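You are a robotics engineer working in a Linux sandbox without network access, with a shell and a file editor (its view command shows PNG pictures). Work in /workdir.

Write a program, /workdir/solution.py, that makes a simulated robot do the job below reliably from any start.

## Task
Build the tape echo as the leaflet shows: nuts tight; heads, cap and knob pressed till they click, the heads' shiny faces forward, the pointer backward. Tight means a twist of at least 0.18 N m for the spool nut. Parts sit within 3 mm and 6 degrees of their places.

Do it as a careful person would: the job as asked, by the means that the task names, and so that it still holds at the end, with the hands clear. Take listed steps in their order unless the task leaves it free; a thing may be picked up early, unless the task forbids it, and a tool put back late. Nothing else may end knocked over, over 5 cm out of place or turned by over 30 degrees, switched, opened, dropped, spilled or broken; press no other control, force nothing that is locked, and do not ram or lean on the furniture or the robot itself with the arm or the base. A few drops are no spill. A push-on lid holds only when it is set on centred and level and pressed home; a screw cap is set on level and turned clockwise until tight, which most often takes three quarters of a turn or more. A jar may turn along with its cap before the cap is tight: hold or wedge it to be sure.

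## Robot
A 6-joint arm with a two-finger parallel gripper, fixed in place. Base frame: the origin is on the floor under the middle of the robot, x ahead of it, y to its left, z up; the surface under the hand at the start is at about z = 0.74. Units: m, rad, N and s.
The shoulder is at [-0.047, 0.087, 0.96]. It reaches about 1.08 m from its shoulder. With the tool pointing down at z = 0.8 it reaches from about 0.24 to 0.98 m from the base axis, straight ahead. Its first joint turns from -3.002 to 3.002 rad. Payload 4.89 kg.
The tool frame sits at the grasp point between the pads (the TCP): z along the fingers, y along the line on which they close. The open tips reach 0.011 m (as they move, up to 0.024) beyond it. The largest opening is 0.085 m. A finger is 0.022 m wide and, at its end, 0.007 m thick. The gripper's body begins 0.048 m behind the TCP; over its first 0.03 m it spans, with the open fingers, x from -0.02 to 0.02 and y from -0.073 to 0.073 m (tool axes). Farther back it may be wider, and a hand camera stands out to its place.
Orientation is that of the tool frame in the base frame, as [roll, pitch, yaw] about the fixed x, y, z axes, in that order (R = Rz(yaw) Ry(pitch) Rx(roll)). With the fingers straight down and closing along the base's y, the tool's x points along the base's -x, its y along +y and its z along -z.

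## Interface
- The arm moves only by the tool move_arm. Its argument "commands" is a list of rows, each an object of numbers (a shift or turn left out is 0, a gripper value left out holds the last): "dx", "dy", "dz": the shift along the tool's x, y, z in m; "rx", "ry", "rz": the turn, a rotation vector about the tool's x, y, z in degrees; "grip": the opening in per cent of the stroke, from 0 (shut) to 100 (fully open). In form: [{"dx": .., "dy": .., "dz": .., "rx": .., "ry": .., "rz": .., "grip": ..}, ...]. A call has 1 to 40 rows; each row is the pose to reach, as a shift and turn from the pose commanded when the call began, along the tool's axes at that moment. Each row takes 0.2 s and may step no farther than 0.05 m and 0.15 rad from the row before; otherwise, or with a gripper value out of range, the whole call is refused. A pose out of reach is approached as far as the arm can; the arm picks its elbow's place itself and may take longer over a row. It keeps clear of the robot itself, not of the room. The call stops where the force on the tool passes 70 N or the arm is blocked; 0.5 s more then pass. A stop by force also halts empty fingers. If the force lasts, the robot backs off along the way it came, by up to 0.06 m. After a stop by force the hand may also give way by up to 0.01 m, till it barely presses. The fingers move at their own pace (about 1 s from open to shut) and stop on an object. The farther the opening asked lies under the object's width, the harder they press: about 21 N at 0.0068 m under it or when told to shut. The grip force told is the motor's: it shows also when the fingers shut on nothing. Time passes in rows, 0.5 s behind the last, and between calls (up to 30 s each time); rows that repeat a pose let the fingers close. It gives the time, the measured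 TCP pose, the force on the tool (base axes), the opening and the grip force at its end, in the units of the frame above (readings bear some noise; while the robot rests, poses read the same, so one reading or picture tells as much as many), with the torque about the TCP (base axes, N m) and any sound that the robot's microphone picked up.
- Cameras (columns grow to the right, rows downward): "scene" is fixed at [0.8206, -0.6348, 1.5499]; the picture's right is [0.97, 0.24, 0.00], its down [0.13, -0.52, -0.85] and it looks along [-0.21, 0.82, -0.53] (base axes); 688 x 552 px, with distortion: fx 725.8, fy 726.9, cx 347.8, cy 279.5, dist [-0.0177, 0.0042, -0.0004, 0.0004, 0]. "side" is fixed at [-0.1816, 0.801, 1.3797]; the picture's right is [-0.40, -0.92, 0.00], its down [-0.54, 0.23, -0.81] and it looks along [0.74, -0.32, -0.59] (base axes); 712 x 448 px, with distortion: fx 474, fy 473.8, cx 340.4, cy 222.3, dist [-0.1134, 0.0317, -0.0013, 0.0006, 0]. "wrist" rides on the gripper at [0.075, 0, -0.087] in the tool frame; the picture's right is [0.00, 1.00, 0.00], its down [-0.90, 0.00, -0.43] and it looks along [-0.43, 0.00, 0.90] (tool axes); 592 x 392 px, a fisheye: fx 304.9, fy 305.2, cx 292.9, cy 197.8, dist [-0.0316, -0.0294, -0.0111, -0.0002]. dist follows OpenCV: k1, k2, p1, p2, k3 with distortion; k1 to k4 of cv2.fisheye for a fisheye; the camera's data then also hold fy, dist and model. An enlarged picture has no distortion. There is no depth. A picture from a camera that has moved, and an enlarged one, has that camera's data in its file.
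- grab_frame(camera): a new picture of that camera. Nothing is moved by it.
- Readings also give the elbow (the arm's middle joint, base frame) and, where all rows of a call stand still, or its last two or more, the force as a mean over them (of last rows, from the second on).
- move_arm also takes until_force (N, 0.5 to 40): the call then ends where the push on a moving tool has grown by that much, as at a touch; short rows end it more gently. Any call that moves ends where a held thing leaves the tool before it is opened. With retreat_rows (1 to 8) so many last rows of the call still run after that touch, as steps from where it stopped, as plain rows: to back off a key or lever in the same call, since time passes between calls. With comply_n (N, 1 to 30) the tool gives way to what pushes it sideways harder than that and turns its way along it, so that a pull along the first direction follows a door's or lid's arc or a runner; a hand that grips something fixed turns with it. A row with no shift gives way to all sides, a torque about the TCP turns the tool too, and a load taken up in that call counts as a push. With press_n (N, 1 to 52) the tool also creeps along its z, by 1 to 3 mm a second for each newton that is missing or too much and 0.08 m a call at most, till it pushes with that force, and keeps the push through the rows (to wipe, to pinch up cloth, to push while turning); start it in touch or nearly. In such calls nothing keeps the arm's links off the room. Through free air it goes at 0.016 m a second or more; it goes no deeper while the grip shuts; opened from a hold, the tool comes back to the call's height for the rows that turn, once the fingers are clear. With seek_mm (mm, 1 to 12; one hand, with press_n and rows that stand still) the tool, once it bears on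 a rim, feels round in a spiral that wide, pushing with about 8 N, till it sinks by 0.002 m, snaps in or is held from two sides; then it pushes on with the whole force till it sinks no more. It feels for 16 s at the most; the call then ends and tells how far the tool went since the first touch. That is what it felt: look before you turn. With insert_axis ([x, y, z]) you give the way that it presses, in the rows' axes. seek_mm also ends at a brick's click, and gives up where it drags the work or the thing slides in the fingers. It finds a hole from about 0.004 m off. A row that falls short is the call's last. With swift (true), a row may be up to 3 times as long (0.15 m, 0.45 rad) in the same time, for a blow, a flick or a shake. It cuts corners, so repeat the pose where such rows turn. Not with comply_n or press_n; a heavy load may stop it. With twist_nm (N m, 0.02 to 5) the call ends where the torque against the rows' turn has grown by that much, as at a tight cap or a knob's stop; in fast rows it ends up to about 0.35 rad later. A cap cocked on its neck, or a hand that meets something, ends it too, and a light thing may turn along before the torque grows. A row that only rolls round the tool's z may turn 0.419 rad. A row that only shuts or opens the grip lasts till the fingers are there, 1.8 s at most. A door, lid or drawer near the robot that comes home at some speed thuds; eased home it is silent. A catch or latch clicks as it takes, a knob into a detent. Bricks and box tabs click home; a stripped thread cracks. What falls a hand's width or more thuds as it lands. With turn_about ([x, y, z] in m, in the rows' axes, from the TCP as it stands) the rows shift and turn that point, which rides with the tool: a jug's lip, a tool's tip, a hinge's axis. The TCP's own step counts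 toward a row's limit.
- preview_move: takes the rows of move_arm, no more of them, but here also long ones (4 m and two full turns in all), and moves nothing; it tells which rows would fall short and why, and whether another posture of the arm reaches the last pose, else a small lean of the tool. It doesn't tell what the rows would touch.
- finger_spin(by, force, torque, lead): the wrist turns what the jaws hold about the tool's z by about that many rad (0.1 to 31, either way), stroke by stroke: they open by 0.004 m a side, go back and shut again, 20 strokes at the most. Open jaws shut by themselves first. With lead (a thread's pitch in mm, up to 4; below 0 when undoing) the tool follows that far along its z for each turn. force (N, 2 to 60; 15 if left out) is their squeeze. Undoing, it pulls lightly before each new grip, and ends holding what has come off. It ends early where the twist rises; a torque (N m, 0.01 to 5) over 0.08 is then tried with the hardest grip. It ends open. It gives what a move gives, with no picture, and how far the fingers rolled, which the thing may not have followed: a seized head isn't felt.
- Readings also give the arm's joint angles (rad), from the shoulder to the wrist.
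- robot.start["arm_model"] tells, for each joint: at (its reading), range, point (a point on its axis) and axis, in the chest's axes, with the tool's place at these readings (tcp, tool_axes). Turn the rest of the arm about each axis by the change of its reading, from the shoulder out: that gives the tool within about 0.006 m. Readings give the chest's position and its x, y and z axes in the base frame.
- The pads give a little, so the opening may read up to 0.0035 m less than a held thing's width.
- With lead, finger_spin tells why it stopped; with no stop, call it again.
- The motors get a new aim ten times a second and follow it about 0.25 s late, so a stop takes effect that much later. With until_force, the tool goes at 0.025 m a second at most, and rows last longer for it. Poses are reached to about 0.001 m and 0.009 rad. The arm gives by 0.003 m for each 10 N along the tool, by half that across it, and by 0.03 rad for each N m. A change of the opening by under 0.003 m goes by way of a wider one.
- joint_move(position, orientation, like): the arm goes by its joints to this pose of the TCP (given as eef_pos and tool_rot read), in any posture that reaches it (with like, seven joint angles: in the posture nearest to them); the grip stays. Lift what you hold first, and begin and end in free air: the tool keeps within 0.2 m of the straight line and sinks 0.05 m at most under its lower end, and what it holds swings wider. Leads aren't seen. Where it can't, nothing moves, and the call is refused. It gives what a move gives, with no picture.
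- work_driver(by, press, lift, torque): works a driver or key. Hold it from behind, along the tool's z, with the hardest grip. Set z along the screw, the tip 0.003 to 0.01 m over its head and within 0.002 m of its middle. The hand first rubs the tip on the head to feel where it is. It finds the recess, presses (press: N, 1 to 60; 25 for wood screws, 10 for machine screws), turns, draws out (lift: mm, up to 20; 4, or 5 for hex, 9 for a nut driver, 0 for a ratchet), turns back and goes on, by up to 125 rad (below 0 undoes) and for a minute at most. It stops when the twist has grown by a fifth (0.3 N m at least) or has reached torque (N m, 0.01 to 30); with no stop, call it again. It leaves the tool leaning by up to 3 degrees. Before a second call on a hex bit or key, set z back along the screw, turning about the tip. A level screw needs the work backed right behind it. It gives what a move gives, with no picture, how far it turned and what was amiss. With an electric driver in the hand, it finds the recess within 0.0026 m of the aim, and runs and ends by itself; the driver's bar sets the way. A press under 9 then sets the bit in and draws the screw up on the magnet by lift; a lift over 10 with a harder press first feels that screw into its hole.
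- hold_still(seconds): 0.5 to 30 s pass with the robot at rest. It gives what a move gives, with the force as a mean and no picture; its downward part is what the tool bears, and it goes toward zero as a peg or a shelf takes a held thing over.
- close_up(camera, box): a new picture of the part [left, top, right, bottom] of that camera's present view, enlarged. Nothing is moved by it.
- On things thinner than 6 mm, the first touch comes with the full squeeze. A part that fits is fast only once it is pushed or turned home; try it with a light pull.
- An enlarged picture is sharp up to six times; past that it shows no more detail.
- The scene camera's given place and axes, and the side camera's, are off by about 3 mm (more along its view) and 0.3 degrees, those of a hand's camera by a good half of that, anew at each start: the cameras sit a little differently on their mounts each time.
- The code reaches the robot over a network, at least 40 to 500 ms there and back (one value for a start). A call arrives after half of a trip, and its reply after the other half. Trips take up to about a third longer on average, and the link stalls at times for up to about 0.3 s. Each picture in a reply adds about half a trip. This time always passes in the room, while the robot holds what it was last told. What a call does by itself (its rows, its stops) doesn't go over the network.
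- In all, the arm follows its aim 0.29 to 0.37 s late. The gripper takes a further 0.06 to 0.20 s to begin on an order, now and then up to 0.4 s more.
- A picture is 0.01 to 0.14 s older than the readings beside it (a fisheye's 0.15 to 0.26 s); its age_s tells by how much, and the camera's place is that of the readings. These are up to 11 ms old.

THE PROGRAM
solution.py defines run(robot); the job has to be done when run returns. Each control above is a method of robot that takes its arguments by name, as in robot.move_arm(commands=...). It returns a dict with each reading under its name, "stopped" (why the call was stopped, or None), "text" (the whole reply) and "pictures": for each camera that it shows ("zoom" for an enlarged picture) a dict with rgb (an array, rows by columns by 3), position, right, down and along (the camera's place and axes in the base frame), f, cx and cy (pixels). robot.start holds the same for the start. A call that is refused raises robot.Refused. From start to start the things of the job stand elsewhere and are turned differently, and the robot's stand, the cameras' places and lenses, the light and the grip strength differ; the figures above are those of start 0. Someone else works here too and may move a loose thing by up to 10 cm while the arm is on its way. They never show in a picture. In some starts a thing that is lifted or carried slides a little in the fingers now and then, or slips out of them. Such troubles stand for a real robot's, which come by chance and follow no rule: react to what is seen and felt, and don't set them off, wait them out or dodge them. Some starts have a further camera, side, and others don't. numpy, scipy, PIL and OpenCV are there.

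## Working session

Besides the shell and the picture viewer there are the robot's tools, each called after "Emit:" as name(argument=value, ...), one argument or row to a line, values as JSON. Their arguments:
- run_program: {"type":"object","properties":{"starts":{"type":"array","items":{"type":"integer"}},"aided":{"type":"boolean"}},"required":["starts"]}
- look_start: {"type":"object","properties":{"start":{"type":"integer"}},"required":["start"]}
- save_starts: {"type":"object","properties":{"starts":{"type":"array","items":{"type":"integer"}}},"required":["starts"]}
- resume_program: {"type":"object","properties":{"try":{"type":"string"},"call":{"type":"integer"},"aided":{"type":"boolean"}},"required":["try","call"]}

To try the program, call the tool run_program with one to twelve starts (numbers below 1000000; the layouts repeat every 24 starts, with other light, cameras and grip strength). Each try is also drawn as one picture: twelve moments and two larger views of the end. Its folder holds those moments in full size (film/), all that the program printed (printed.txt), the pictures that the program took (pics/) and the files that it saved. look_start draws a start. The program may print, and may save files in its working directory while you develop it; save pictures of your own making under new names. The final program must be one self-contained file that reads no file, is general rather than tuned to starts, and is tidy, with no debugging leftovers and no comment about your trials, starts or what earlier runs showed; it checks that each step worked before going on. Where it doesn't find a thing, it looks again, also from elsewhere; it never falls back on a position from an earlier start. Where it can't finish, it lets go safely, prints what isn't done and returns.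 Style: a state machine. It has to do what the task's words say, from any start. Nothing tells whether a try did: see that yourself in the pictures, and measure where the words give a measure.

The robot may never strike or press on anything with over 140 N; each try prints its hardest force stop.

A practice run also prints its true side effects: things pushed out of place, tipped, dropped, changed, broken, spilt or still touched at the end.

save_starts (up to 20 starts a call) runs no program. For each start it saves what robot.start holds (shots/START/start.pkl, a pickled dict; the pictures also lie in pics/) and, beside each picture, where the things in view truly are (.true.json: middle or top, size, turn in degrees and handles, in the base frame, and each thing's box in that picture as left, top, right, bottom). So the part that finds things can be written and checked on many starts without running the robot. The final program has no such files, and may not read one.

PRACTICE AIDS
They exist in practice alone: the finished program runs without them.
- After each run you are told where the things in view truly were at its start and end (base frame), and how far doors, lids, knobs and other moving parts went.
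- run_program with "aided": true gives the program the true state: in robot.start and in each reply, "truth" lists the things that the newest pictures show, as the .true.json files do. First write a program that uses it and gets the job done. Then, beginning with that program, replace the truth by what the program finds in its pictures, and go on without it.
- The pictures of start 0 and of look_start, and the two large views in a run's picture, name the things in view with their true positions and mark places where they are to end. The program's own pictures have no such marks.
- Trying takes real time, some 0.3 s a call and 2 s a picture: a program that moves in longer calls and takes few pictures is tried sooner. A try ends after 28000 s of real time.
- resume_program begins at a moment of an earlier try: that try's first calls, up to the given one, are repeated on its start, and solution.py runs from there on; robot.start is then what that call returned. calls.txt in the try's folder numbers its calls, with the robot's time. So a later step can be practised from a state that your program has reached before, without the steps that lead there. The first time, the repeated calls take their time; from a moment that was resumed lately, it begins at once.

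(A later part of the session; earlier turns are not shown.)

View /tmp/p.png

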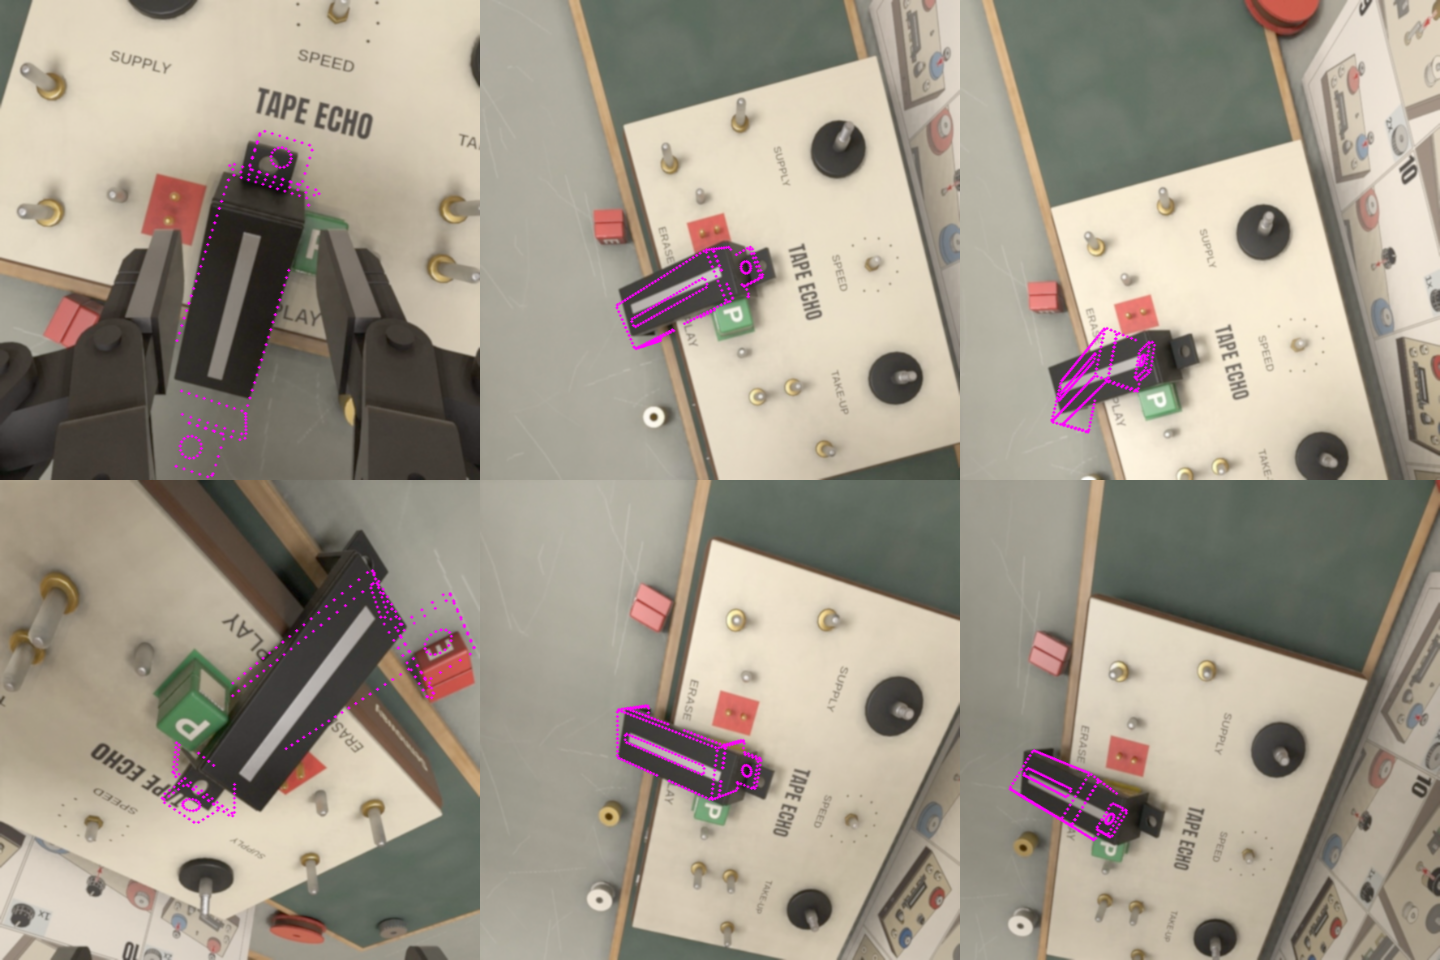

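```bash
cd /workdir; ls; ls dev src; wc -l src/*.py; cat dev/build.sh dev/two.sh; cat dev/exp.py
```

```text
dev
pics
runs
shots
solution.py
src
start0
tools_truth.py
dev:
audit.py
base.py
build.sh
cal0.npy
cal0.py
close_test.py
cover_test.py
data.py
decks.pkl
decks.py
det.py
draw.py
drop_test.py
drops.py
exp.py
grab_test.py
hand_data.py
hand_test.py
hdr.py
hooks.py
inspect_test.py
kin.py
layouts.py
letters.pkl
lib.py
meas.py
meas2.py
meas3.py
mock.py
mont.py
old_collect.py
phys.py
pics.py
plan1.py
plan_test.py
play.pkl
reco.pkl
replay.py
survey_test.py
two.sh
vis0.py
why.py

src:
00_head.py
10_shapes.py
20_vision.py
30_bench.py
40_parts.py
45_search.py
50_arm.py
60_world.py
65_grasps.py
70_job.py
    88 src/00_head.py
   109 src/10_shapes.py
   168 src/20_vision.py
    61 src/30_bench.py
   157 src/40_parts.py
   312 src/45_search.py
   215 src/50_arm.py
    93 src/60_world.py
   200 src/65_grasps.py
   511 src/70_job.py
  1914 total
cd /workdir; cat src/*.py "$@" > solution.py; python3 -c "import ast;ast.parse(open('solution.py').read())"; wc -l solution.py; date
export OMP_NUM_THREADS=1 OPENBLAS_NUM_THREADS=1; (timeout 550 python3 $1 0 > /tmp/o0 2>&1 & timeout 550 python3 $1 1 > /tmp/o1 2>&1; wait); cat /tmp/o0 /tmp/o1
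python3 -c "
import cv2,numpy as np; cv2.imwrite('/tmp/o.png',np.vstack([cv2.imread('/tmp/o0.png'),cv2.imread('/tmp/o1.png')]))" 2>/dev/null


# ======== practice-only: let parts go on the way, to exercise the recovery
def prepare(job,robot):
    rng=np.random.default_rng(int(abs(robot.start['eef_pos'][0])*1e5+robot.start['pictures']['wrist']['f']*100)%100000)
    plan={i:int(rng.random()<0.4) for i in range(15)}; plan[9]=2; plan[14]=2; plan[12+rng.integers(2)]=1
    carry,let_go,search_plan=job.carry,job.let_go,job.search_plan
    def dropping():
        i=SEATS.index(job.seat); w=job.world
        if plan[i]>0 and job.hold is not None:
            plan[i]-=1; n=400
            a,b=job.arm.pose.p,w.deck(job.seat.place.p); p=a+(b-a)*rng.uniform(.35,1.0)+rng.normal(0,.008,(n,3)); p[:,2]=w.deck.p[2]+rng.uniform(.07,.085,n)
            R=attitude(rng.uniform(0,6.28,n),-rng.uniform(20,60,n)*DEG)
            ok=w.clearance(p,R,job.balls(),job.part)>.008
            if job.travel(Pose(p[k],R[k]) for k in np.flatnonzero(ok)) is not None:
                say('   LETTING FALL',job.seat.kind.name,mm(w.deck.local(job.arm.pose.p)))
                job.arm.grip(job.arm.gap+.02); job.arm.follow([],rest=3); job.arm.grip(0); raise Halted
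        return carry()
    def skipping():
        if job.holding() or not job.todo or job.seat is not job.todo[0]: return let_go()
        say('   GIVEUP',job.seat.name); print('GIVEUP',job.seat.name); job.unreviewed.remove(job.seat); job.todo.pop(0); job.unsearched=None; job.visits[job.seat,State.LET_GO]=0
        return State.CHOOSE
    job.carry,job.let_go=dropping,skipping
    job.search_plan=lambda:itertools.islice(search_plan(),22)
```

```bash
cd /workdir; cat src/00_head.py src/10_shapes.py src/20_vision.py
```

```text
"""Builds the tape echo as its leaflet shows.

Everything is found with the cameras by fitting measured shapes to the edges in the pictures. A state
machine then takes each part through look, pick, (set upright,) place, fit and check.
Lengths are in metres, except in the shape tables, which are in millimetres.
"""
import collections
import enum
import functools
import itertools

import cv2
import numpy as np
from numpy.lib.stride_tricks import sliding_window_view
from scipy import ndimage, sparse
from scipy.spatial.transform import Rotation

MM = 0.001
DEG = np.pi / 180
UP = np.array([0.0, 0.0, 1.0])


# ---------------------------------------------------------------- geometry

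def dot(a, b):
    return np.einsum("...i,...i->...", a, b)


def norm(v):
    return np.sqrt(dot(v, v))


def unit(v):
    return v / np.maximum(norm(v), 1e-12)[..., None]


def turn(vector):
    """Rotation matrix of a rotation vector (or of many)."""
    vector = np.asarray(vector, float)
    return Rotation.from_rotvec(vector.reshape(-1, 3)).as_matrix().reshape(vector.shape + (3,))


def turn_of(matrix):
    return Rotation.from_matrix(matrix.reshape(-1, 3, 3)).as_rotvec().reshape(matrix.shape[:-1])


def spin(angle):
    return turn(np.asarray(angle, float)[..., None] * UP)


def swing(a, b):
    """The shortest rotation that takes direction a to direction b."""
    axis = np.cross(a, b) + [1e-12, 0, 0]
    return turn(unit(axis) * np.arctan2(norm(axis), dot(a, b))[..., None])


def wrap(angle):
    return (angle + np.pi) % (2 * np.pi) - np.pi


def heading(v):
    return np.arctan2(v[..., 1], v[..., 0])


class Pose:
    """A rigid placement: position p and rotation matrix R."""

    def __init__(self, p=(0, 0, 0), R=None):
        self.p = np.array(p, float)
        self.R = np.eye(3) if R is None else np.array(R, float)

    def __matmul__(self, other):
        return Pose(self.p + self.R @ other.p, self.R @ other.R)

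    def __call__(self, points):
        return self.p + np.asarray(points, float) @ self.R.T

    def local(self, points):
        return (np.asarray(points, float) - self.p) @ self.R

    def inverse(self):
        return Pose(-self.p @ self.R, self.R.T)

    def moved(self, shift):
        return Pose(self.p + shift, self.R)

    def tilt(self):
        return np.arccos(np.clip(self.R[2, 2], -1, 1))


# ---------------------------------------------------------------- shapes

class Shape:
    """A body made of upright cylinders and boxes, with further lines drawn on it (all in mm).

    cylinders: (radius, bottom, top[, x, y]); boxes: (lowest corner, highest corner); lines: chains of points.
    """

    def __init__(self, cylinders=(), boxes=(), lines=(), step=1.5, edged=True):
        self.cylinders = np.array([(*c, 0, 0)[:5] for c in cylinders], float).reshape(-1, 5) * MM
        self.boxes = np.array(boxes, float).reshape(-1, 2, 3) * MM
        self.step = step * MM
        circles = []
        segments = [np.array(pair, float) * MM for line in lines for pair in zip(line, line[1:])]
        if edged:
            circles = [(r, z, x, y) for r, z0, z1, x, y in self.cylinders for z in (z0, z1)]
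            for box in self.boxes:
                corners = np.array(list(itertools.product(*box.T)))
                segments += [corners[[i, i | k]] for i in range(8) for k in (1, 2, 4) if not i & k]
        points, tangents = [np.zeros((0, 3))], [np.zeros((0, 3))]
        for r, z, x, y in circles:
            a = np.linspace(0, 2 * np.pi, max(12, int(2 * np.pi * r / self.step)), endpoint=False)
            points.append(np.c_[x + r * np.cos(a), y + r * np.sin(a), 0 * a + z])
            tangents.append(np.c_[-np.sin(a), np.cos(a), 0 * a])
        for a, b in segments:
            t = self._shares(norm(b - a))
            points.append(a + t[:, None] * (b - a))
            tangents.append(np.tile(unit(b - a), (len(t), 1)))
        self.points, self.tangents = np.vstack(points), np.vstack(tangents)
        flanks = [(r, z0 + t * (z1 - z0), x, y, s) for r, z0, z1, x, y in self.cylinders if edged
                  for t in self._shares(z1 - z0) for s in (-1, 1)]
        self.flanks = np.array(flanks).reshape(-1, 5)
        corners = np.vstack([self.points, *self.boxes, *([(x - r, y - r, z0), (x + r, y + r, z1)]
                                                         for r, z0, z1, x, y in self.cylinders)])
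        self.bounds = corners.min(0), corners.max(0)
        self.corners = np.array(list(itertools.product(*zip(*self.bounds))))
        self.middle = (self.bounds[0] + self.bounds[1]) / 2
        self.radius = norm((self.points if len(self.points) else corners) - self.middle).max()

    def _shares(self, length):
        n = max(1, int(round(length / self.step)))
        return (np.arange(n) + 0.5) / n

    def blocks(self, points, eye, slack=0.15 * MM):
        """Tells which points the body hides from the eye (both in the body's frame)."""
        way = eye - points + 1e-12
        (px, py, pz), (wx, wy, wz) = (np.moveaxis(v, -1, 0).copy() for v in (points, way))
        hidden = np.zeros(wx.shape, bool)

        def between(low, high, start, run):
            t0, t1 = (low + slack - start) / run, (high - slack - start) / run
            return np.minimum(t0, t1), np.maximum(t0, t1)

        def crossed(*spans):
            enters, leaves = zip(*spans)
            return functools.reduce(np.maximum, enters, 0) < functools.reduce(np.minimum, leaves, 1)

        for r, z0, z1, x, y in self.cylinders:
            a, b = wx * wx + wy * wy, (px - x) * wx + (py - y) * wy
            root = np.sqrt(np.maximum(b * b - a * ((px - x) ** 2 + (py - y) ** 2 - (r - slack) ** 2), 0))
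            hidden |= crossed(((-b - root) / a, (root - b) / a), between(z0, z1, pz, wz))
        for low, high in self.boxes:
            hidden |= crossed(*map(between, low, high, (px, py, pz), (wx, wy, wz)))
        return hidden

    def outline(self, eye):
        """Edge points, their directions and their visibility from eyes (..., 3) in the body's frame."""
        eye = eye[..., None, :]
        r, z, x, y, side = self.flanks.T
        away = eye[..., :2] - np.c_[x, y]
        a = heading(away) + side * np.arccos(np.minimum(r / norm(away), 1))
        flank = np.stack([x + r * np.cos(a), y + r * np.sin(a), 0 * a + z], -1)
        points = np.concatenate([np.broadcast_to(self.points, eye.shape[:-2] + self.points.shape), flank], -2)
        tangents = np.vstack([self.tangents, np.tile(UP, (len(r), 1))])
        end_on = np.abs(dot(unit(eye - points), tangents)) > 0.95
        return points, tangents, ~self.blocks(points, eye) & ~end_on

    def distance(self, points):
        """Signed distance of points (in the body's frame) from the body."""
        px, py, pz = axes = np.moveaxis(points, -1, 0).copy()

        def beyond(value, low, high):
            return np.maximum(low - value, value - high)

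        solids = [list(map(beyond, axes, low, high)) for low, high in self.boxes]
        solids += [[np.hypot(px - x, py - y) - r, beyond(pz, z0, z1)] for r, z0, z1, x, y in self.cylinders]
        return functools.reduce(np.minimum, (np.sqrt(sum(np.maximum(gap, 0) ** 2 for gap in gaps))
                                             + np.minimum(functools.reduce(np.maximum, gaps), 0) for gaps in solids))

    def normals(self, points):
        probes = points[:, None] + 1e-5 * np.eye(3)
        return unit(self.distance(probes) - self.distance(points)[:, None])

    def skin(self):
        """Points spread over the body's surface."""
        axes = [np.arange(low - self.step / 3, high + self.step, self.step) for low, high in zip(*self.bounds)]
        points = np.stack(np.meshgrid(*axes), -1).reshape(-1, 3)
        points = points[np.abs(self.distance(points)) < self.step / 2]
        return points - self.normals(points) * self.distance(points)[:, None]


def rectangle(x, y, width, depth, z=0):
    return [(x + i * width / 2, y + k * depth / 2, z) for i, k in ((-1, -1), (1, -1), (1, 1), (-1, 1), (-1, -1))]


def circle(radius, z, x=0, y=0):
    return [(x + radius * np.cos(a), y + radius * np.sin(a), z) for a in np.linspace(0, 2 * np.pi, 17)]


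# ---------------------------------------------------------------- pictures and fitting

class View:
    """An enlarged (distortion-free) picture with its camera.

    `mount` corrects the camera's given place, `white` is the colour that the deck's plate has in it.
    `screens` are the bodies known to be there, `props` those that may have been moved, each as (shape, pose).
    """

    def __init__(self, picture, mount=Pose(), white=np.zeros(3)):
        axes = np.array([picture["right"], picture["down"], picture["along"]], float).T
        self.given = Pose(picture["position"], Rotation.from_matrix(axes).as_matrix())
        self.camera = self.given @ mount
        self.f = float(picture["f"])
        self.centre = np.array([picture["cx"], picture["cy"]]) - 0.5
        self.rgb = cv2.GaussianBlur(np.asarray(picture["rgb"], np.float32), (0, 0), 0.9)
        self.tone = np.log(self.rgb + 20)
        self.size = np.array(self.rgb.shape[1::-1])
        self.white, self.screens, self.props = white, [], []

    def project(self, points):
        q = self.camera.local(points)
        return self.centre + self.f * q[..., :2] / np.maximum(q[..., 2:], 1e-3)

    def rays(self, pixels):
        q = (pixels - self.centre) / self.f
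        return unit(np.concatenate([q, np.ones_like(q[..., :1])], -1)) @ self.camera.R.T

    def on_level(self, pixels, z):
        rays = self.rays(pixels)
        return self.camera.p + rays * (z - self.camera.p[2]) / np.minimum(rays[..., 2:], -1e-3)

    def scale(self, point):
        """Pixels for a metre at a point."""
        return self.f / max(self.camera.local(point)[2], 0.01)

    def rim(self, points):
        """How far out in the picture points lie: 0 in its middle, 1 at its border."""
        return np.abs(2 * self.project(points) / self.size - 1).max(-1)

    def shows(self, points, margin=3):
        """Tells which points lie in the picture with none of the known bodies in front of them."""
        pixels = self.project(points)
        clear = ((pixels > margin) & (pixels < self.size - 1 - margin)).all(-1)
        for shape, pose in self.screens:
            clear &= ~shape.blocks(pose.local(points), pose.local(self.camera.p))
        return clear

    def gap(self, points):
        """The least distance of points from the known bodies; it is negative only for points within a screen."""
        gaps = [shape.distance(pose.local(points)).min() for shape, pose in self.screens + self.props]
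        return min(*gaps[:len(self.screens)], np.abs(gaps).min())

    def sample(self, image, pixels):
        flat = pixels.reshape(-1, pixels.shape[-2], 2).astype(np.float32)
        values = cv2.remap(image, flat, None, cv2.INTER_LINEAR, borderMode=cv2.BORDER_REPLICATE)
        return values.reshape(pixels.shape[:-1] + image.shape[2:])

    def colours(self, points):
        """Lightness, redness and blueness at the points, as logarithms and against the plate's colour."""
        red, green, blue = np.moveaxis(np.log(self.sample(self.rgb, self.project(points)) + 8), -1, 0)
        return np.stack([(red + green + blue) / 3, red - green, blue - green], -1) - self.white

    def edges(self, shape, pose, reach):
        """Looks for the shape's edges within `reach` of where the pose puts them.

        Gives the edge points, the normals of the planes through the eye and the edges found, the
        points' distances from these planes and a trust in each from 0 to 1.
        """
        points, tangents, seen = shape.outline(pose.local(self.camera.p))
        points, tangents = pose(points[seen]), tangents[seen] @ pose.R.T
        seen = self.shows(points)
        points, tangents = points[seen], tangents[seen]
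        if not len(points):
            return points, points, np.zeros(0), np.zeros(0)
        pixels = self.project(points)
        along = unit(self.project(points + 1e-4 * tangents) - pixels)
        across = along[:, ::-1] * (-1, 1)
        span = max(1.5, reach * self.scale(points.mean(0)))
        stride = max(0.5, min(1.0, span / 12))
        lag = int(round(1.25 / stride))
        steps = stride * np.arange(-int(span / stride) - lag - 1, int(span / stride) + lag + 2)
        line = pixels[:, None] + across[:, None] * steps[:, None]
        wide = np.clip(0.25 * shape.step * self.scale(points.mean(0)), 1, 3)
        strips = np.array([self.sample(self.tone, line + k * wide * along[:, None]) for k in (-1, 0, 1)])
        jumps = strips[:, :, 2 * lag:] - strips[:, :, :-2 * lag]
        jump = np.maximum(norm(jumps.mean(0)) - 0.5 * norm(jumps[0] - jumps[2]), 0)
        before, here, after = jump[:, :-2], jump[:, 1:-1], jump[:, 2:]
        steps = steps[lag + 1:-lag - 1]
        trust = here ** 2 / (here ** 2 + 0.07 ** 2) * ((here >= before) & (here > after))
        merit = trust * here ** 0.25 * np.exp(-0.8 * (steps / span) ** 2)
        k = np.arange(len(points)), merit.argmax(1)
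        fine = 0.5 * (before[k] - after[k]) / np.minimum(before[k] - 2 * here[k] + after[k], -1e-6)
        found = pixels + across * (steps[k[1]] + stride * np.clip(fine, -1, 1))[:, None]
        normals = unit(np.cross(self.rays(found), self.rays(found + along)))
        return points, normals, dot(normals, points - self.camera.p), trust[k]


def fit(shape, pose, views, reaches, stiff=np.zeros(6), frame=np.eye(3), contacts=None):
    """Moves the pose until the shape's edges lie on those in the views.

    `stiff` holds the pose near its start: three shifts and three turns along the axes of `frame`, each as
    a number of edge points that pull it back. `contacts` gives for a pose the points that must touch
    something, with the normals and the gaps there.
    """
    start, lever = pose, shape.radius
    for reach in reaches:
        found = [view.edges(shape, pose, reach) for view in views]
        count = sum(len(edges[0]) for edges in found)
        if count < 8:
            break
        if contacts:
            points, normals, gaps = contacts(pose)
            found.append((points, normals, gaps, np.full(len(gaps), 0.1 * count * reach / MM)))
        points, normals, misses, trust = map(np.concatenate, zip(*found))
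        slopes = np.c_[normals @ frame, np.cross(points - pose.p, normals) @ frame / lever]
        drift = np.r_[(pose.p - start.p) @ frame, turn_of(pose.R @ start.R.T) @ frame * lever]
        step, weights = np.zeros(6), trust.copy()
        for width in (0.7, 0.45, 0.3):
            weights[:count] = (trust / (1 + ((misses + slopes @ step) / (width * reach)) ** 2) ** 2)[:count]
            normal = slopes.T * weights @ slopes + np.diag(stiff + 0.05)
            step = -np.linalg.solve(normal, slopes.T @ (weights * misses) + stiff * drift)
        pose = Pose(pose.p + frame @ step[:3], turn(frame @ step[3:] / lever) @ pose.R)
    return pose


def support(shape, pose, views, slack):
    """The share of the shape's visible edges that the views show, and these edges' length in a view."""
    _, _, misses, trust = map(np.concatenate, zip(*(v.edges(shape, pose, 1.5 * slack) for v in views)))
    share = (trust * np.exp(-0.5 * (misses / slack) ** 2)).sum() / (len(trust) + 5)
    return float(share), len(trust) * shape.step / len(views)


def evenness(shape, pose, view, slack):
    """How well a view shows the shape's edges in their worst direction, against all of them."""
    _, normals, misses, trust = view.edges(shape, pose, 1.5 * slack)
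    shown = trust * np.exp(-0.5 * (misses / slack) ** 2)
    weights = np.cos(heading(normals @ view.camera.R) - np.arange(8)[:, None] * np.pi / 8) ** 6
    share = (shown.sum() + 0.1) / (len(shown) + 1)
    return ((weights @ shown / share + 1) / (weights.sum(1) + 1)).min()


def calibrate(shape, pose, mount, views, reaches):
    """Fits a level body's place and the camera's true place on its mount to views from several sides."""
    lever = 0.2
    doubt = np.r_[np.full(4, 1e-3), np.full(3, 0.1), np.full(3, 0.8)]
    for reach in reaches:
        found = []
        for view in views:
            view.camera = view.given @ mount
            points, normals, misses, trust = view.edges(shape, pose, reach)
            axes = view.given.R
            found.append((np.c_[normals, np.cross(points - pose.p, normals)[:, 2] / lever, -normals @ axes,
                                np.cross(normals, points - view.camera.p) @ axes / lever], misses, trust))
        slopes, misses, trust = map(np.concatenate, zip(*found))
        drift = np.r_[np.zeros(4), mount.p, turn_of(mount.R) * lever]
        step = np.zeros(10)
        for width in (0.7, 0.45, 0.3):
            weights = trust / (1 + ((misses + slopes @ step) / (width * reach)) ** 2) ** 2
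            step = -np.linalg.solve(slopes.T * weights @ slopes + np.diag(doubt),
                                    slopes.T @ (weights * misses) + doubt * drift)
        pose = Pose(pose.p + step[:3], spin(step[3] / lever) @ pose.R)
        mount = Pose(mount.p + step[4:7], turn(step[7:] / lever) @ mount.R)
    for view in views:
        view.camera = view.given @ mount
    return pose, mount
```

```bash
cd /workdir; cat src/30_bench.py src/40_parts.py
```

```text
# ---------------------------------------------------------------- the work place
# All in mm in the deck's frame: origin in the middle of its top plate, x to the right, y backward, z up.

TABLE_Z, BOARD_Z = -62, -50
PLATE_HEIGHT = 0.74 - TABLE_Z * MM
HEAD_X = (-48, -18, 12)
GUIDE_POSTS = ((-98, -64), (-112, -12), (112, -12))
CAPSTAN, PINCH_POST, SPINDLES, SHAFT = (66, -22), (66, -47), ((-78, 46), (78, 46)), (0, 50)

DECK_MARKS = Shape(lines=[rectangle(0, 0, 264, 174)] + [rectangle(x, -50, 22, 26) for x in HEAD_X], step=3)
POSTS = Shape([(3, 0, 26, *at) for at in (*GUIDE_POSTS, CAPSTAN)] + [(3, 0, 31, *PINCH_POST), (3, 0, 12, *SHAFT)]
              + [(5.6, 0, 3.7, *at) for at in (*GUIDE_POSTS, CAPSTAN, PINCH_POST)]
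              + [(17, 0, 5, *at) for at in SPINDLES] + [(4, 0, 32, *at) for at in SPINDLES]
              + [(3, 0, 13.5, x, -50) for x in (-71, 35)]
              + [(1.75, 0, 8.3, x, y) for x in HEAD_X for y in (-55, -45)], step=3)
BENCH = Shape(boxes=[((-135, -90, -120), (135, 90, 0)), ((-370, -105, -120), (370, 105, BOARD_Z)),
                     ((-600, -370, -120), (600, 225, TABLE_Z))], edged=False)
LEVELS = [Shape(boxes=[box / MM], edged=False) for box in BENCH.boxes[1:]]
ROOM = Shape([(25, TABLE_Z, 1200, x, 170) for x in (-590, 590)],
             [((-1500, 225, -100), (1500, 500, 1200)), ((-1200, -300, -100), (-610, 225, 1200))], edged=False)
LEAFLET = Shape(boxes=[((-212, 0, 0), (212, 120, 310))], edged=False)
LEAFLET_FOOT = Pose(np.array([0, 119, TABLE_Z]) * MM, turn([-12 * DEG, 0, 0]))


def find_deck(view):
    """The deck's pose by its row of red, yellow and green squares, or None."""
    red, green, blue = np.moveaxis(view.tone, -1, 0)
    spots = []
    for mask in (red - green > 0.5, (green - blue > 0.5) & (np.abs(red - green - 0.15) < 0.25),
                 (green - red > 0.2) & (green - blue > 0.1)):
        _, _, stats, middles = cv2.connectedComponentsWithStats(mask.astype(np.uint8))
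        spots.append(view.on_level(middles[1:][stats[1:, cv2.CC_STAT_AREA] > 10], PLATE_HEIGHT))
    best, deck = 0.3, None
    for left, right in itertools.product(spots[0], spots[2]):
        middle = (left + right) / 2
        if abs(norm(right - left) - 60 * MM) < 12 * MM and (norm(spots[1] - middle) < 10 * MM).any():
            R = spin(heading(right - left))
            pose = fit(DECK_MARKS, Pose(middle - R @ [HEAD_X[1] * MM, -50 * MM, 0], R), [view],
                       np.array([12, 10, 8, 6, 4, 3, 2, 2]) * MM, np.array([0, 0, 1, 1e3, 1e3, 0]))
            score, _ = support(DECK_MARKS, pose, [view], 1.2 * MM)
            if score > best:
                best, deck = score, Pose(pose.p, spin(heading(pose.R[:, 0])))
    return deck


def floor_under(deck, points):
    """The height of the table, the board or the deck's plate under points."""
    local = deck.local(points)
    level = np.full(local.shape[:-1], TABLE_Z * MM)
    for low, high in BENCH.boxes[1::-1]:
        level[((local[..., :2] > low[:2]) & (local[..., :2] < high[:2])).all(-1)] = high[2]
    return deck.p[2] + level


def on_bench(deck, points, margin):
    """Tells which points lie over the table and clear of the leaflet."""
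    x, y, _ = np.moveaxis(deck.local(points), -1, 0) / MM
    free = LEAFLET.distance((deck @ LEAFLET_FOOT).local(points)) > margin
    return free & (np.abs(x) < 600) & (y > -365) & (y < 227)


# ---------------------------------------------------------------- the parts

# Colours as the lowest and the highest (lightness, redness, blueness); see View.colours.
RED = (-2.0, 0.4, -0.25), (0.5, 1.3, 0.25)
YELLOW = (-1.5, -0.02, -1.5), (0.5, 0.25, -0.5)
GREEN = (-2.0, -0.8, -0.55), (0.2, -0.33, -0.08)
BLUE = (-1.6, -0.6, 0.28), (0.5, -0.12, 0.7)
BRASS = (-1.9, -0.12, -0.8), (0.7, 0.28, -0.22)
WHITE = (-0.55, -0.08, -0.1), (0.8, 0.12, 0.2)
METAL = (-1.0, -0.08, -0.06), (0.8, 0.1, 0.2)
DARK_INK = (-2.5, -0.08, -0.7), (-0.8, 0.2, 0.25)
PALE_INK = (-1.0, -0.12, -0.15), (0.8, 0.2, 0.2)
BLACK = (-2.5, -0.08, -0.15), (-0.85, 0.15, 0.25)
GLOSSY_BLACK = (-2.5, -0.08, -0.15), (-0.55, 0.15, 0.25)
MIRROR = (-1.3, -0.12, -0.15), (0.8, 0.15, 0.22)
ANY = (-9, -9, -9), (9, 9, 9)

LETTER_E = [[(-4.5, -5.5), (4.4, -5.5), (4.4, -3.6), (-2.2, -3.6), (-2.2, -0.95), (3.7, -0.95), (3.7, 0.95),
             (-2.2, 0.95), (-2.2, 3.6), (4.4, 3.6), (4.4, 5.5), (-4.5, 5.5)]]
LETTER_P = [[(-4.65, -5.5), (-2.35, -5.5), (-2.35, -1.6), (1.6, -1.6), (3.7, -0.6), (4.6, 2), (3.7, 4.6),
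             (1.6, 5.5), (-4.65, 5.5)], [(-2.35, 0.25), (1.2, 0.25), (2.3, 2), (1.2, 3.65), (-2.35, 3.65)]]
LETTER_R = [[(-4.5, -5.15), (-2.3, -5.15), (-2.3, -1.2), (0.2, -1.2), (2.4, -5.15), (4.9, -5.15), (2.3, -0.7),
             (4.2, 0.8), (4.2, 3.4), (1.8, 5.15), (-4.5, 5.15)],
            [(-2.3, 0.5), (1.1, 0.5), (2.1, 2), (1.1, 3.45), (-2.3, 3.45)]]
TURNED, FLIPPED = np.diag([-1.0, -1, 1]), np.diag([1.0, -1, -1])

# How a part lies: on level ground, between the table and the board's edge, or caught on anything at any angle.
Lie = enum.Enum("Lie", "FLAT LEANING LODGED")


def likeness(colours, span):
    """How well colours lie within a span (..., 2, 3), from 0 to 1."""
    excess = np.maximum(np.maximum(span[..., 0, :] - colours, colours - span[..., 1, :]), 0) / (0.3, 0.1, 0.12)
    return np.exp(-dot(excess, excess))


class Kind:
    """A sort of part: its shape (from the middle of its underside), its paint and its symmetry.

    `patches` are (colour, outline) on its flat faces, later ones over earlier ones. A `round_` kind looks
    the same at any turn about its axis; `same` is a half turn that leaves it as it was, and `twin` one
    that changes only its paint.
    """

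    def __init__(self, name, colour, cylinders=(), boxes=(), patches=(), lines=(), round_=True, same=None,
                 twin=None, step=1.5):
        self.name, self.round, self.twin = name, round_, twin
        self.same = np.array([np.eye(3)] + ([] if same is None else [same]))
        self.shape = Shape(cylinders, boxes, [outline for _, outline in patches] + list(lines), step)
        self.palette = list(dict.fromkeys([colour] + [paint for paint, _ in patches]))
        skin = self.shape.skin()
        self.hull = np.vstack([skin, self.shape.points])
        marks = [Shape(lines=[outline], step=0.5).points for _, outline in patches]
        marks = [np.stack(np.meshgrid(*(np.arange(low, high + 1e-6, 0.6 * step * MM) for low, high
                                        in zip(mark.min(0), mark.max(0)))), -1).reshape(-1, 3) for mark in marks]
        skin = np.vstack([skin[norm(skin[:, None] - self.shape.points).min(1) > 0.9 * step * MM], *marks])
        paint, keep = np.zeros(len(skin), int), np.ones(len(skin), bool)
        for patch, outline in patches:
            outline = np.array(outline)
            axis = np.ptp(outline, axis=0).argmin()
            flat = np.delete(outline, axis, 1).astype(np.float32)
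            for i in np.flatnonzero(np.abs(skin[:, axis] / MM - outline[0, axis]) < 1):
                depth = cv2.pointPolygonTest(flat, tuple(np.delete(skin[i], axis) / MM), True)
                paint[i] = self.palette.index(patch) if depth > 0 else paint[i]
                keep[i] &= abs(depth) > 0.5 and (depth < 0 or patch is not ANY)
        self.skin, self.paint = skin[keep], paint[keep]
        self.normals, self.palette = self.shape.normals(self.skin), np.array(self.palette)
        turns = spin(np.arange(0, 360, 10) * DEG)
        size = np.ptp(self.shape.bounds, axis=0)
        sides = swing(np.vstack([np.eye(3), -np.eye(3)])[np.tile(size < 3 * size.min(), 2)], UP)
        tilts = turn(np.array([0, 18, 34])[:, None, None] * DEG * turns[::3, :, 0])
        spiral = spin(np.arange(200) * 2.4) @ turn(np.arccos(np.linspace(1, -1, 200))[:, None] * [1, 0, 0])
        self.rotations = {Lie.FLAT: self._distinct(turns @ sides[:, None]),
                          Lie.LEANING: self._distinct(tilts[:, :, None] @ turns[::1 if same is not None else 2]),
                          Lie.LODGED: (spiral[:, None] @ turns[:1 if cylinders else 18]).reshape(-1, 3, 3)}

    def _distinct(self, rotations):
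        kept = rotations.reshape(-1, 3, 3)[:1]
        for R in rotations.reshape(-1, 3, 3):
            if self.angle(kept, R).min() > 4 * DEG:
                kept = np.concatenate([kept, [R]])
        return kept

    def slant(self, a, b):
        """The least angle between the axes in two ways of standing (of `a` there may be many)."""
        return np.arccos(np.clip(dot((a[..., None, :, :] @ self.same)[..., 2], b[:, 2]).max(-1), -1, 1))

    def angle(self, a, b):
        """The least angle between two ways of standing (of `a` there may be many)."""
        cosine = ((a[..., None, :, :] @ self.same * b).sum((-1, -2)).max(-1) - 1) / 2
        return self.slant(a, b) if self.round else np.arccos(np.clip(cosine, -1, 1))

    def faces(self, eye, stride=1):
        """Tells which points of the skin face the eyes (..., 3) in the part's frame."""
        eye, skin = eye[..., None, :], self.skin[::stride]
        return (dot(unit(eye - skin), self.normals[::stride]) > 0.3) & ~self.shape.blocks(skin, eye)


def bore(radius, height):
    return [(ANY, circle(radius, 0)), (ANY, circle(radius, height))]


def head(name, colour, ink, letter):
    plate = [(x, -11.3, z) for x, z, _ in rectangle(0, 15.25, 12, 8.5)]
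    strokes = [(paint, [(x, y, 21) for x, y in line + line[:1]]) for paint, line in zip((ink, colour), letter)]
    return Kind(name, colour, boxes=[((-8.95, -11, 0), (8.95, 11, 20.5))], round_=False, twin=Pose(R=TURNED),
                patches=[(MIRROR, plate), *strokes, *((ANY, circle(2.1, 0, 0, y)) for y in (-5, 5))],
                lines=[rectangle(0, 0, 17.9, 22, 9.8)])


def spool(name, colour, core):
    return Kind(name, colour, [(29, 0, 1.8), (core, 1.8, 11.2), (29, 11.2, 13)], patches=bore(4.4, 13),
                same=FLIPPED, step=2.5)


ERASE = head("erase head", RED, PALE_INK, LETTER_E)
RECORD = head("record head", YELLOW, DARK_INK, LETTER_R)
PLAY = head("play head", GREEN, PALE_INK, LETTER_P)
COVER = Kind("head cover", BLACK, round_=False, same=TURNED, step=3,
             boxes=[((-45.5, -17, 20), (45.5, 17, 28))]
             + [((x, -17, 0), (x + 2, 17, 20)) for x in (-45.5, 43.5)]
             + [((x, -10, 0), (x + 15, 10, 3.3)) for x in (-60.5, 45.5)],
             patches=[(MIRROR, rectangle(0, 0, 74, 6, 28.2))]
             + [(ANY, circle(3.75, z, x)) for x in (-53, 53) for z in (0, 3.3)])
ROLLER = Kind("guide roller", WHITE, [(11, 0, 3), (9, 3, 14), (11, 14, 17)], patches=bore(3.4, 17), same=FLIPPED)
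SLEEVE = Kind("capstan sleeve", BRASS, [(8, 0, 18)], patches=bore(3.4, 18), same=FLIPPED)
PINCH = Kind("pinch roller", BLACK, [(15.5, 0, 16)], same=FLIPPED,
             patches=[(METAL, circle(7, z)) for z in (0, 16)] + bore(3.4, 16))
CAP = Kind("roller cap", MIRROR, [(9, 0, 11.6)], patches=[(ANY, circle(3.3, 0))])
FULL_SPOOL, EMPTY_SPOOL = spool("full spool", RED, 25), spool("empty spool", BLUE, 10)
NUT = Kind("spool nut", METAL, [(8, 0, 3), (13, 3, 12)], patches=bore(3.3, 12))
KNOB = Kind("speed knob", GLOSSY_BLACK, [(14, 0, 3), (11.8, 3, 17.5)], round_=False,
            patches=[(WHITE, rectangle(0, 6.65, 1.8, 11.7, 18)), (ANY, circle(3.3, 0))])


class Seat:
    """Where a part belongs, in mm in the deck's frame; at the height `entry` it meets the top of its post."""

    def __init__(self, kind, place, height, entry, clicks=False, screws=False):
        self.kind, self.clicks, self.screws = kind, clicks, screws
        self.place, self.entry = Pose(np.array([*place, height]) * MM), (entry - height) * MM
        self.name = f"{kind.name} at {place[0]}, {place[1]} mm on the deck"
        self.turns = (spin(np.arange(0, 360 if kind.round else 1, 10) * DEG)[:, None] @ kind.same).reshape(-1, 3, 3)


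# The leaflet's steps, in their order.
SEATS = [*(Seat(kind, (x, -50), 0, 8.3, clicks=True) for kind, x in zip((ERASE, RECORD, PLAY), HEAD_X)),
         Seat(COVER, (-18, -50), 0, 13.5),
         *(Seat(ROLLER, place, 3.7, 26) for place in GUIDE_POSTS),
         Seat(SLEEVE, CAPSTAN, 3.7, 26),
         Seat(PINCH, PINCH_POST, 3.7, 31),
         Seat(CAP, PINCH_POST, 22.5, 31, clicks=True),
         *(Seat(kind, place, 5, 32) for kind, place in zip((FULL_SPOOL, EMPTY_SPOOL), SPINDLES)),
         *(Seat(NUT, place, 18.5, 32, screws=True) for place in SPINDLES),
         Seat(KNOB, SHAFT, 3.7, 12, clicks=True)]
```

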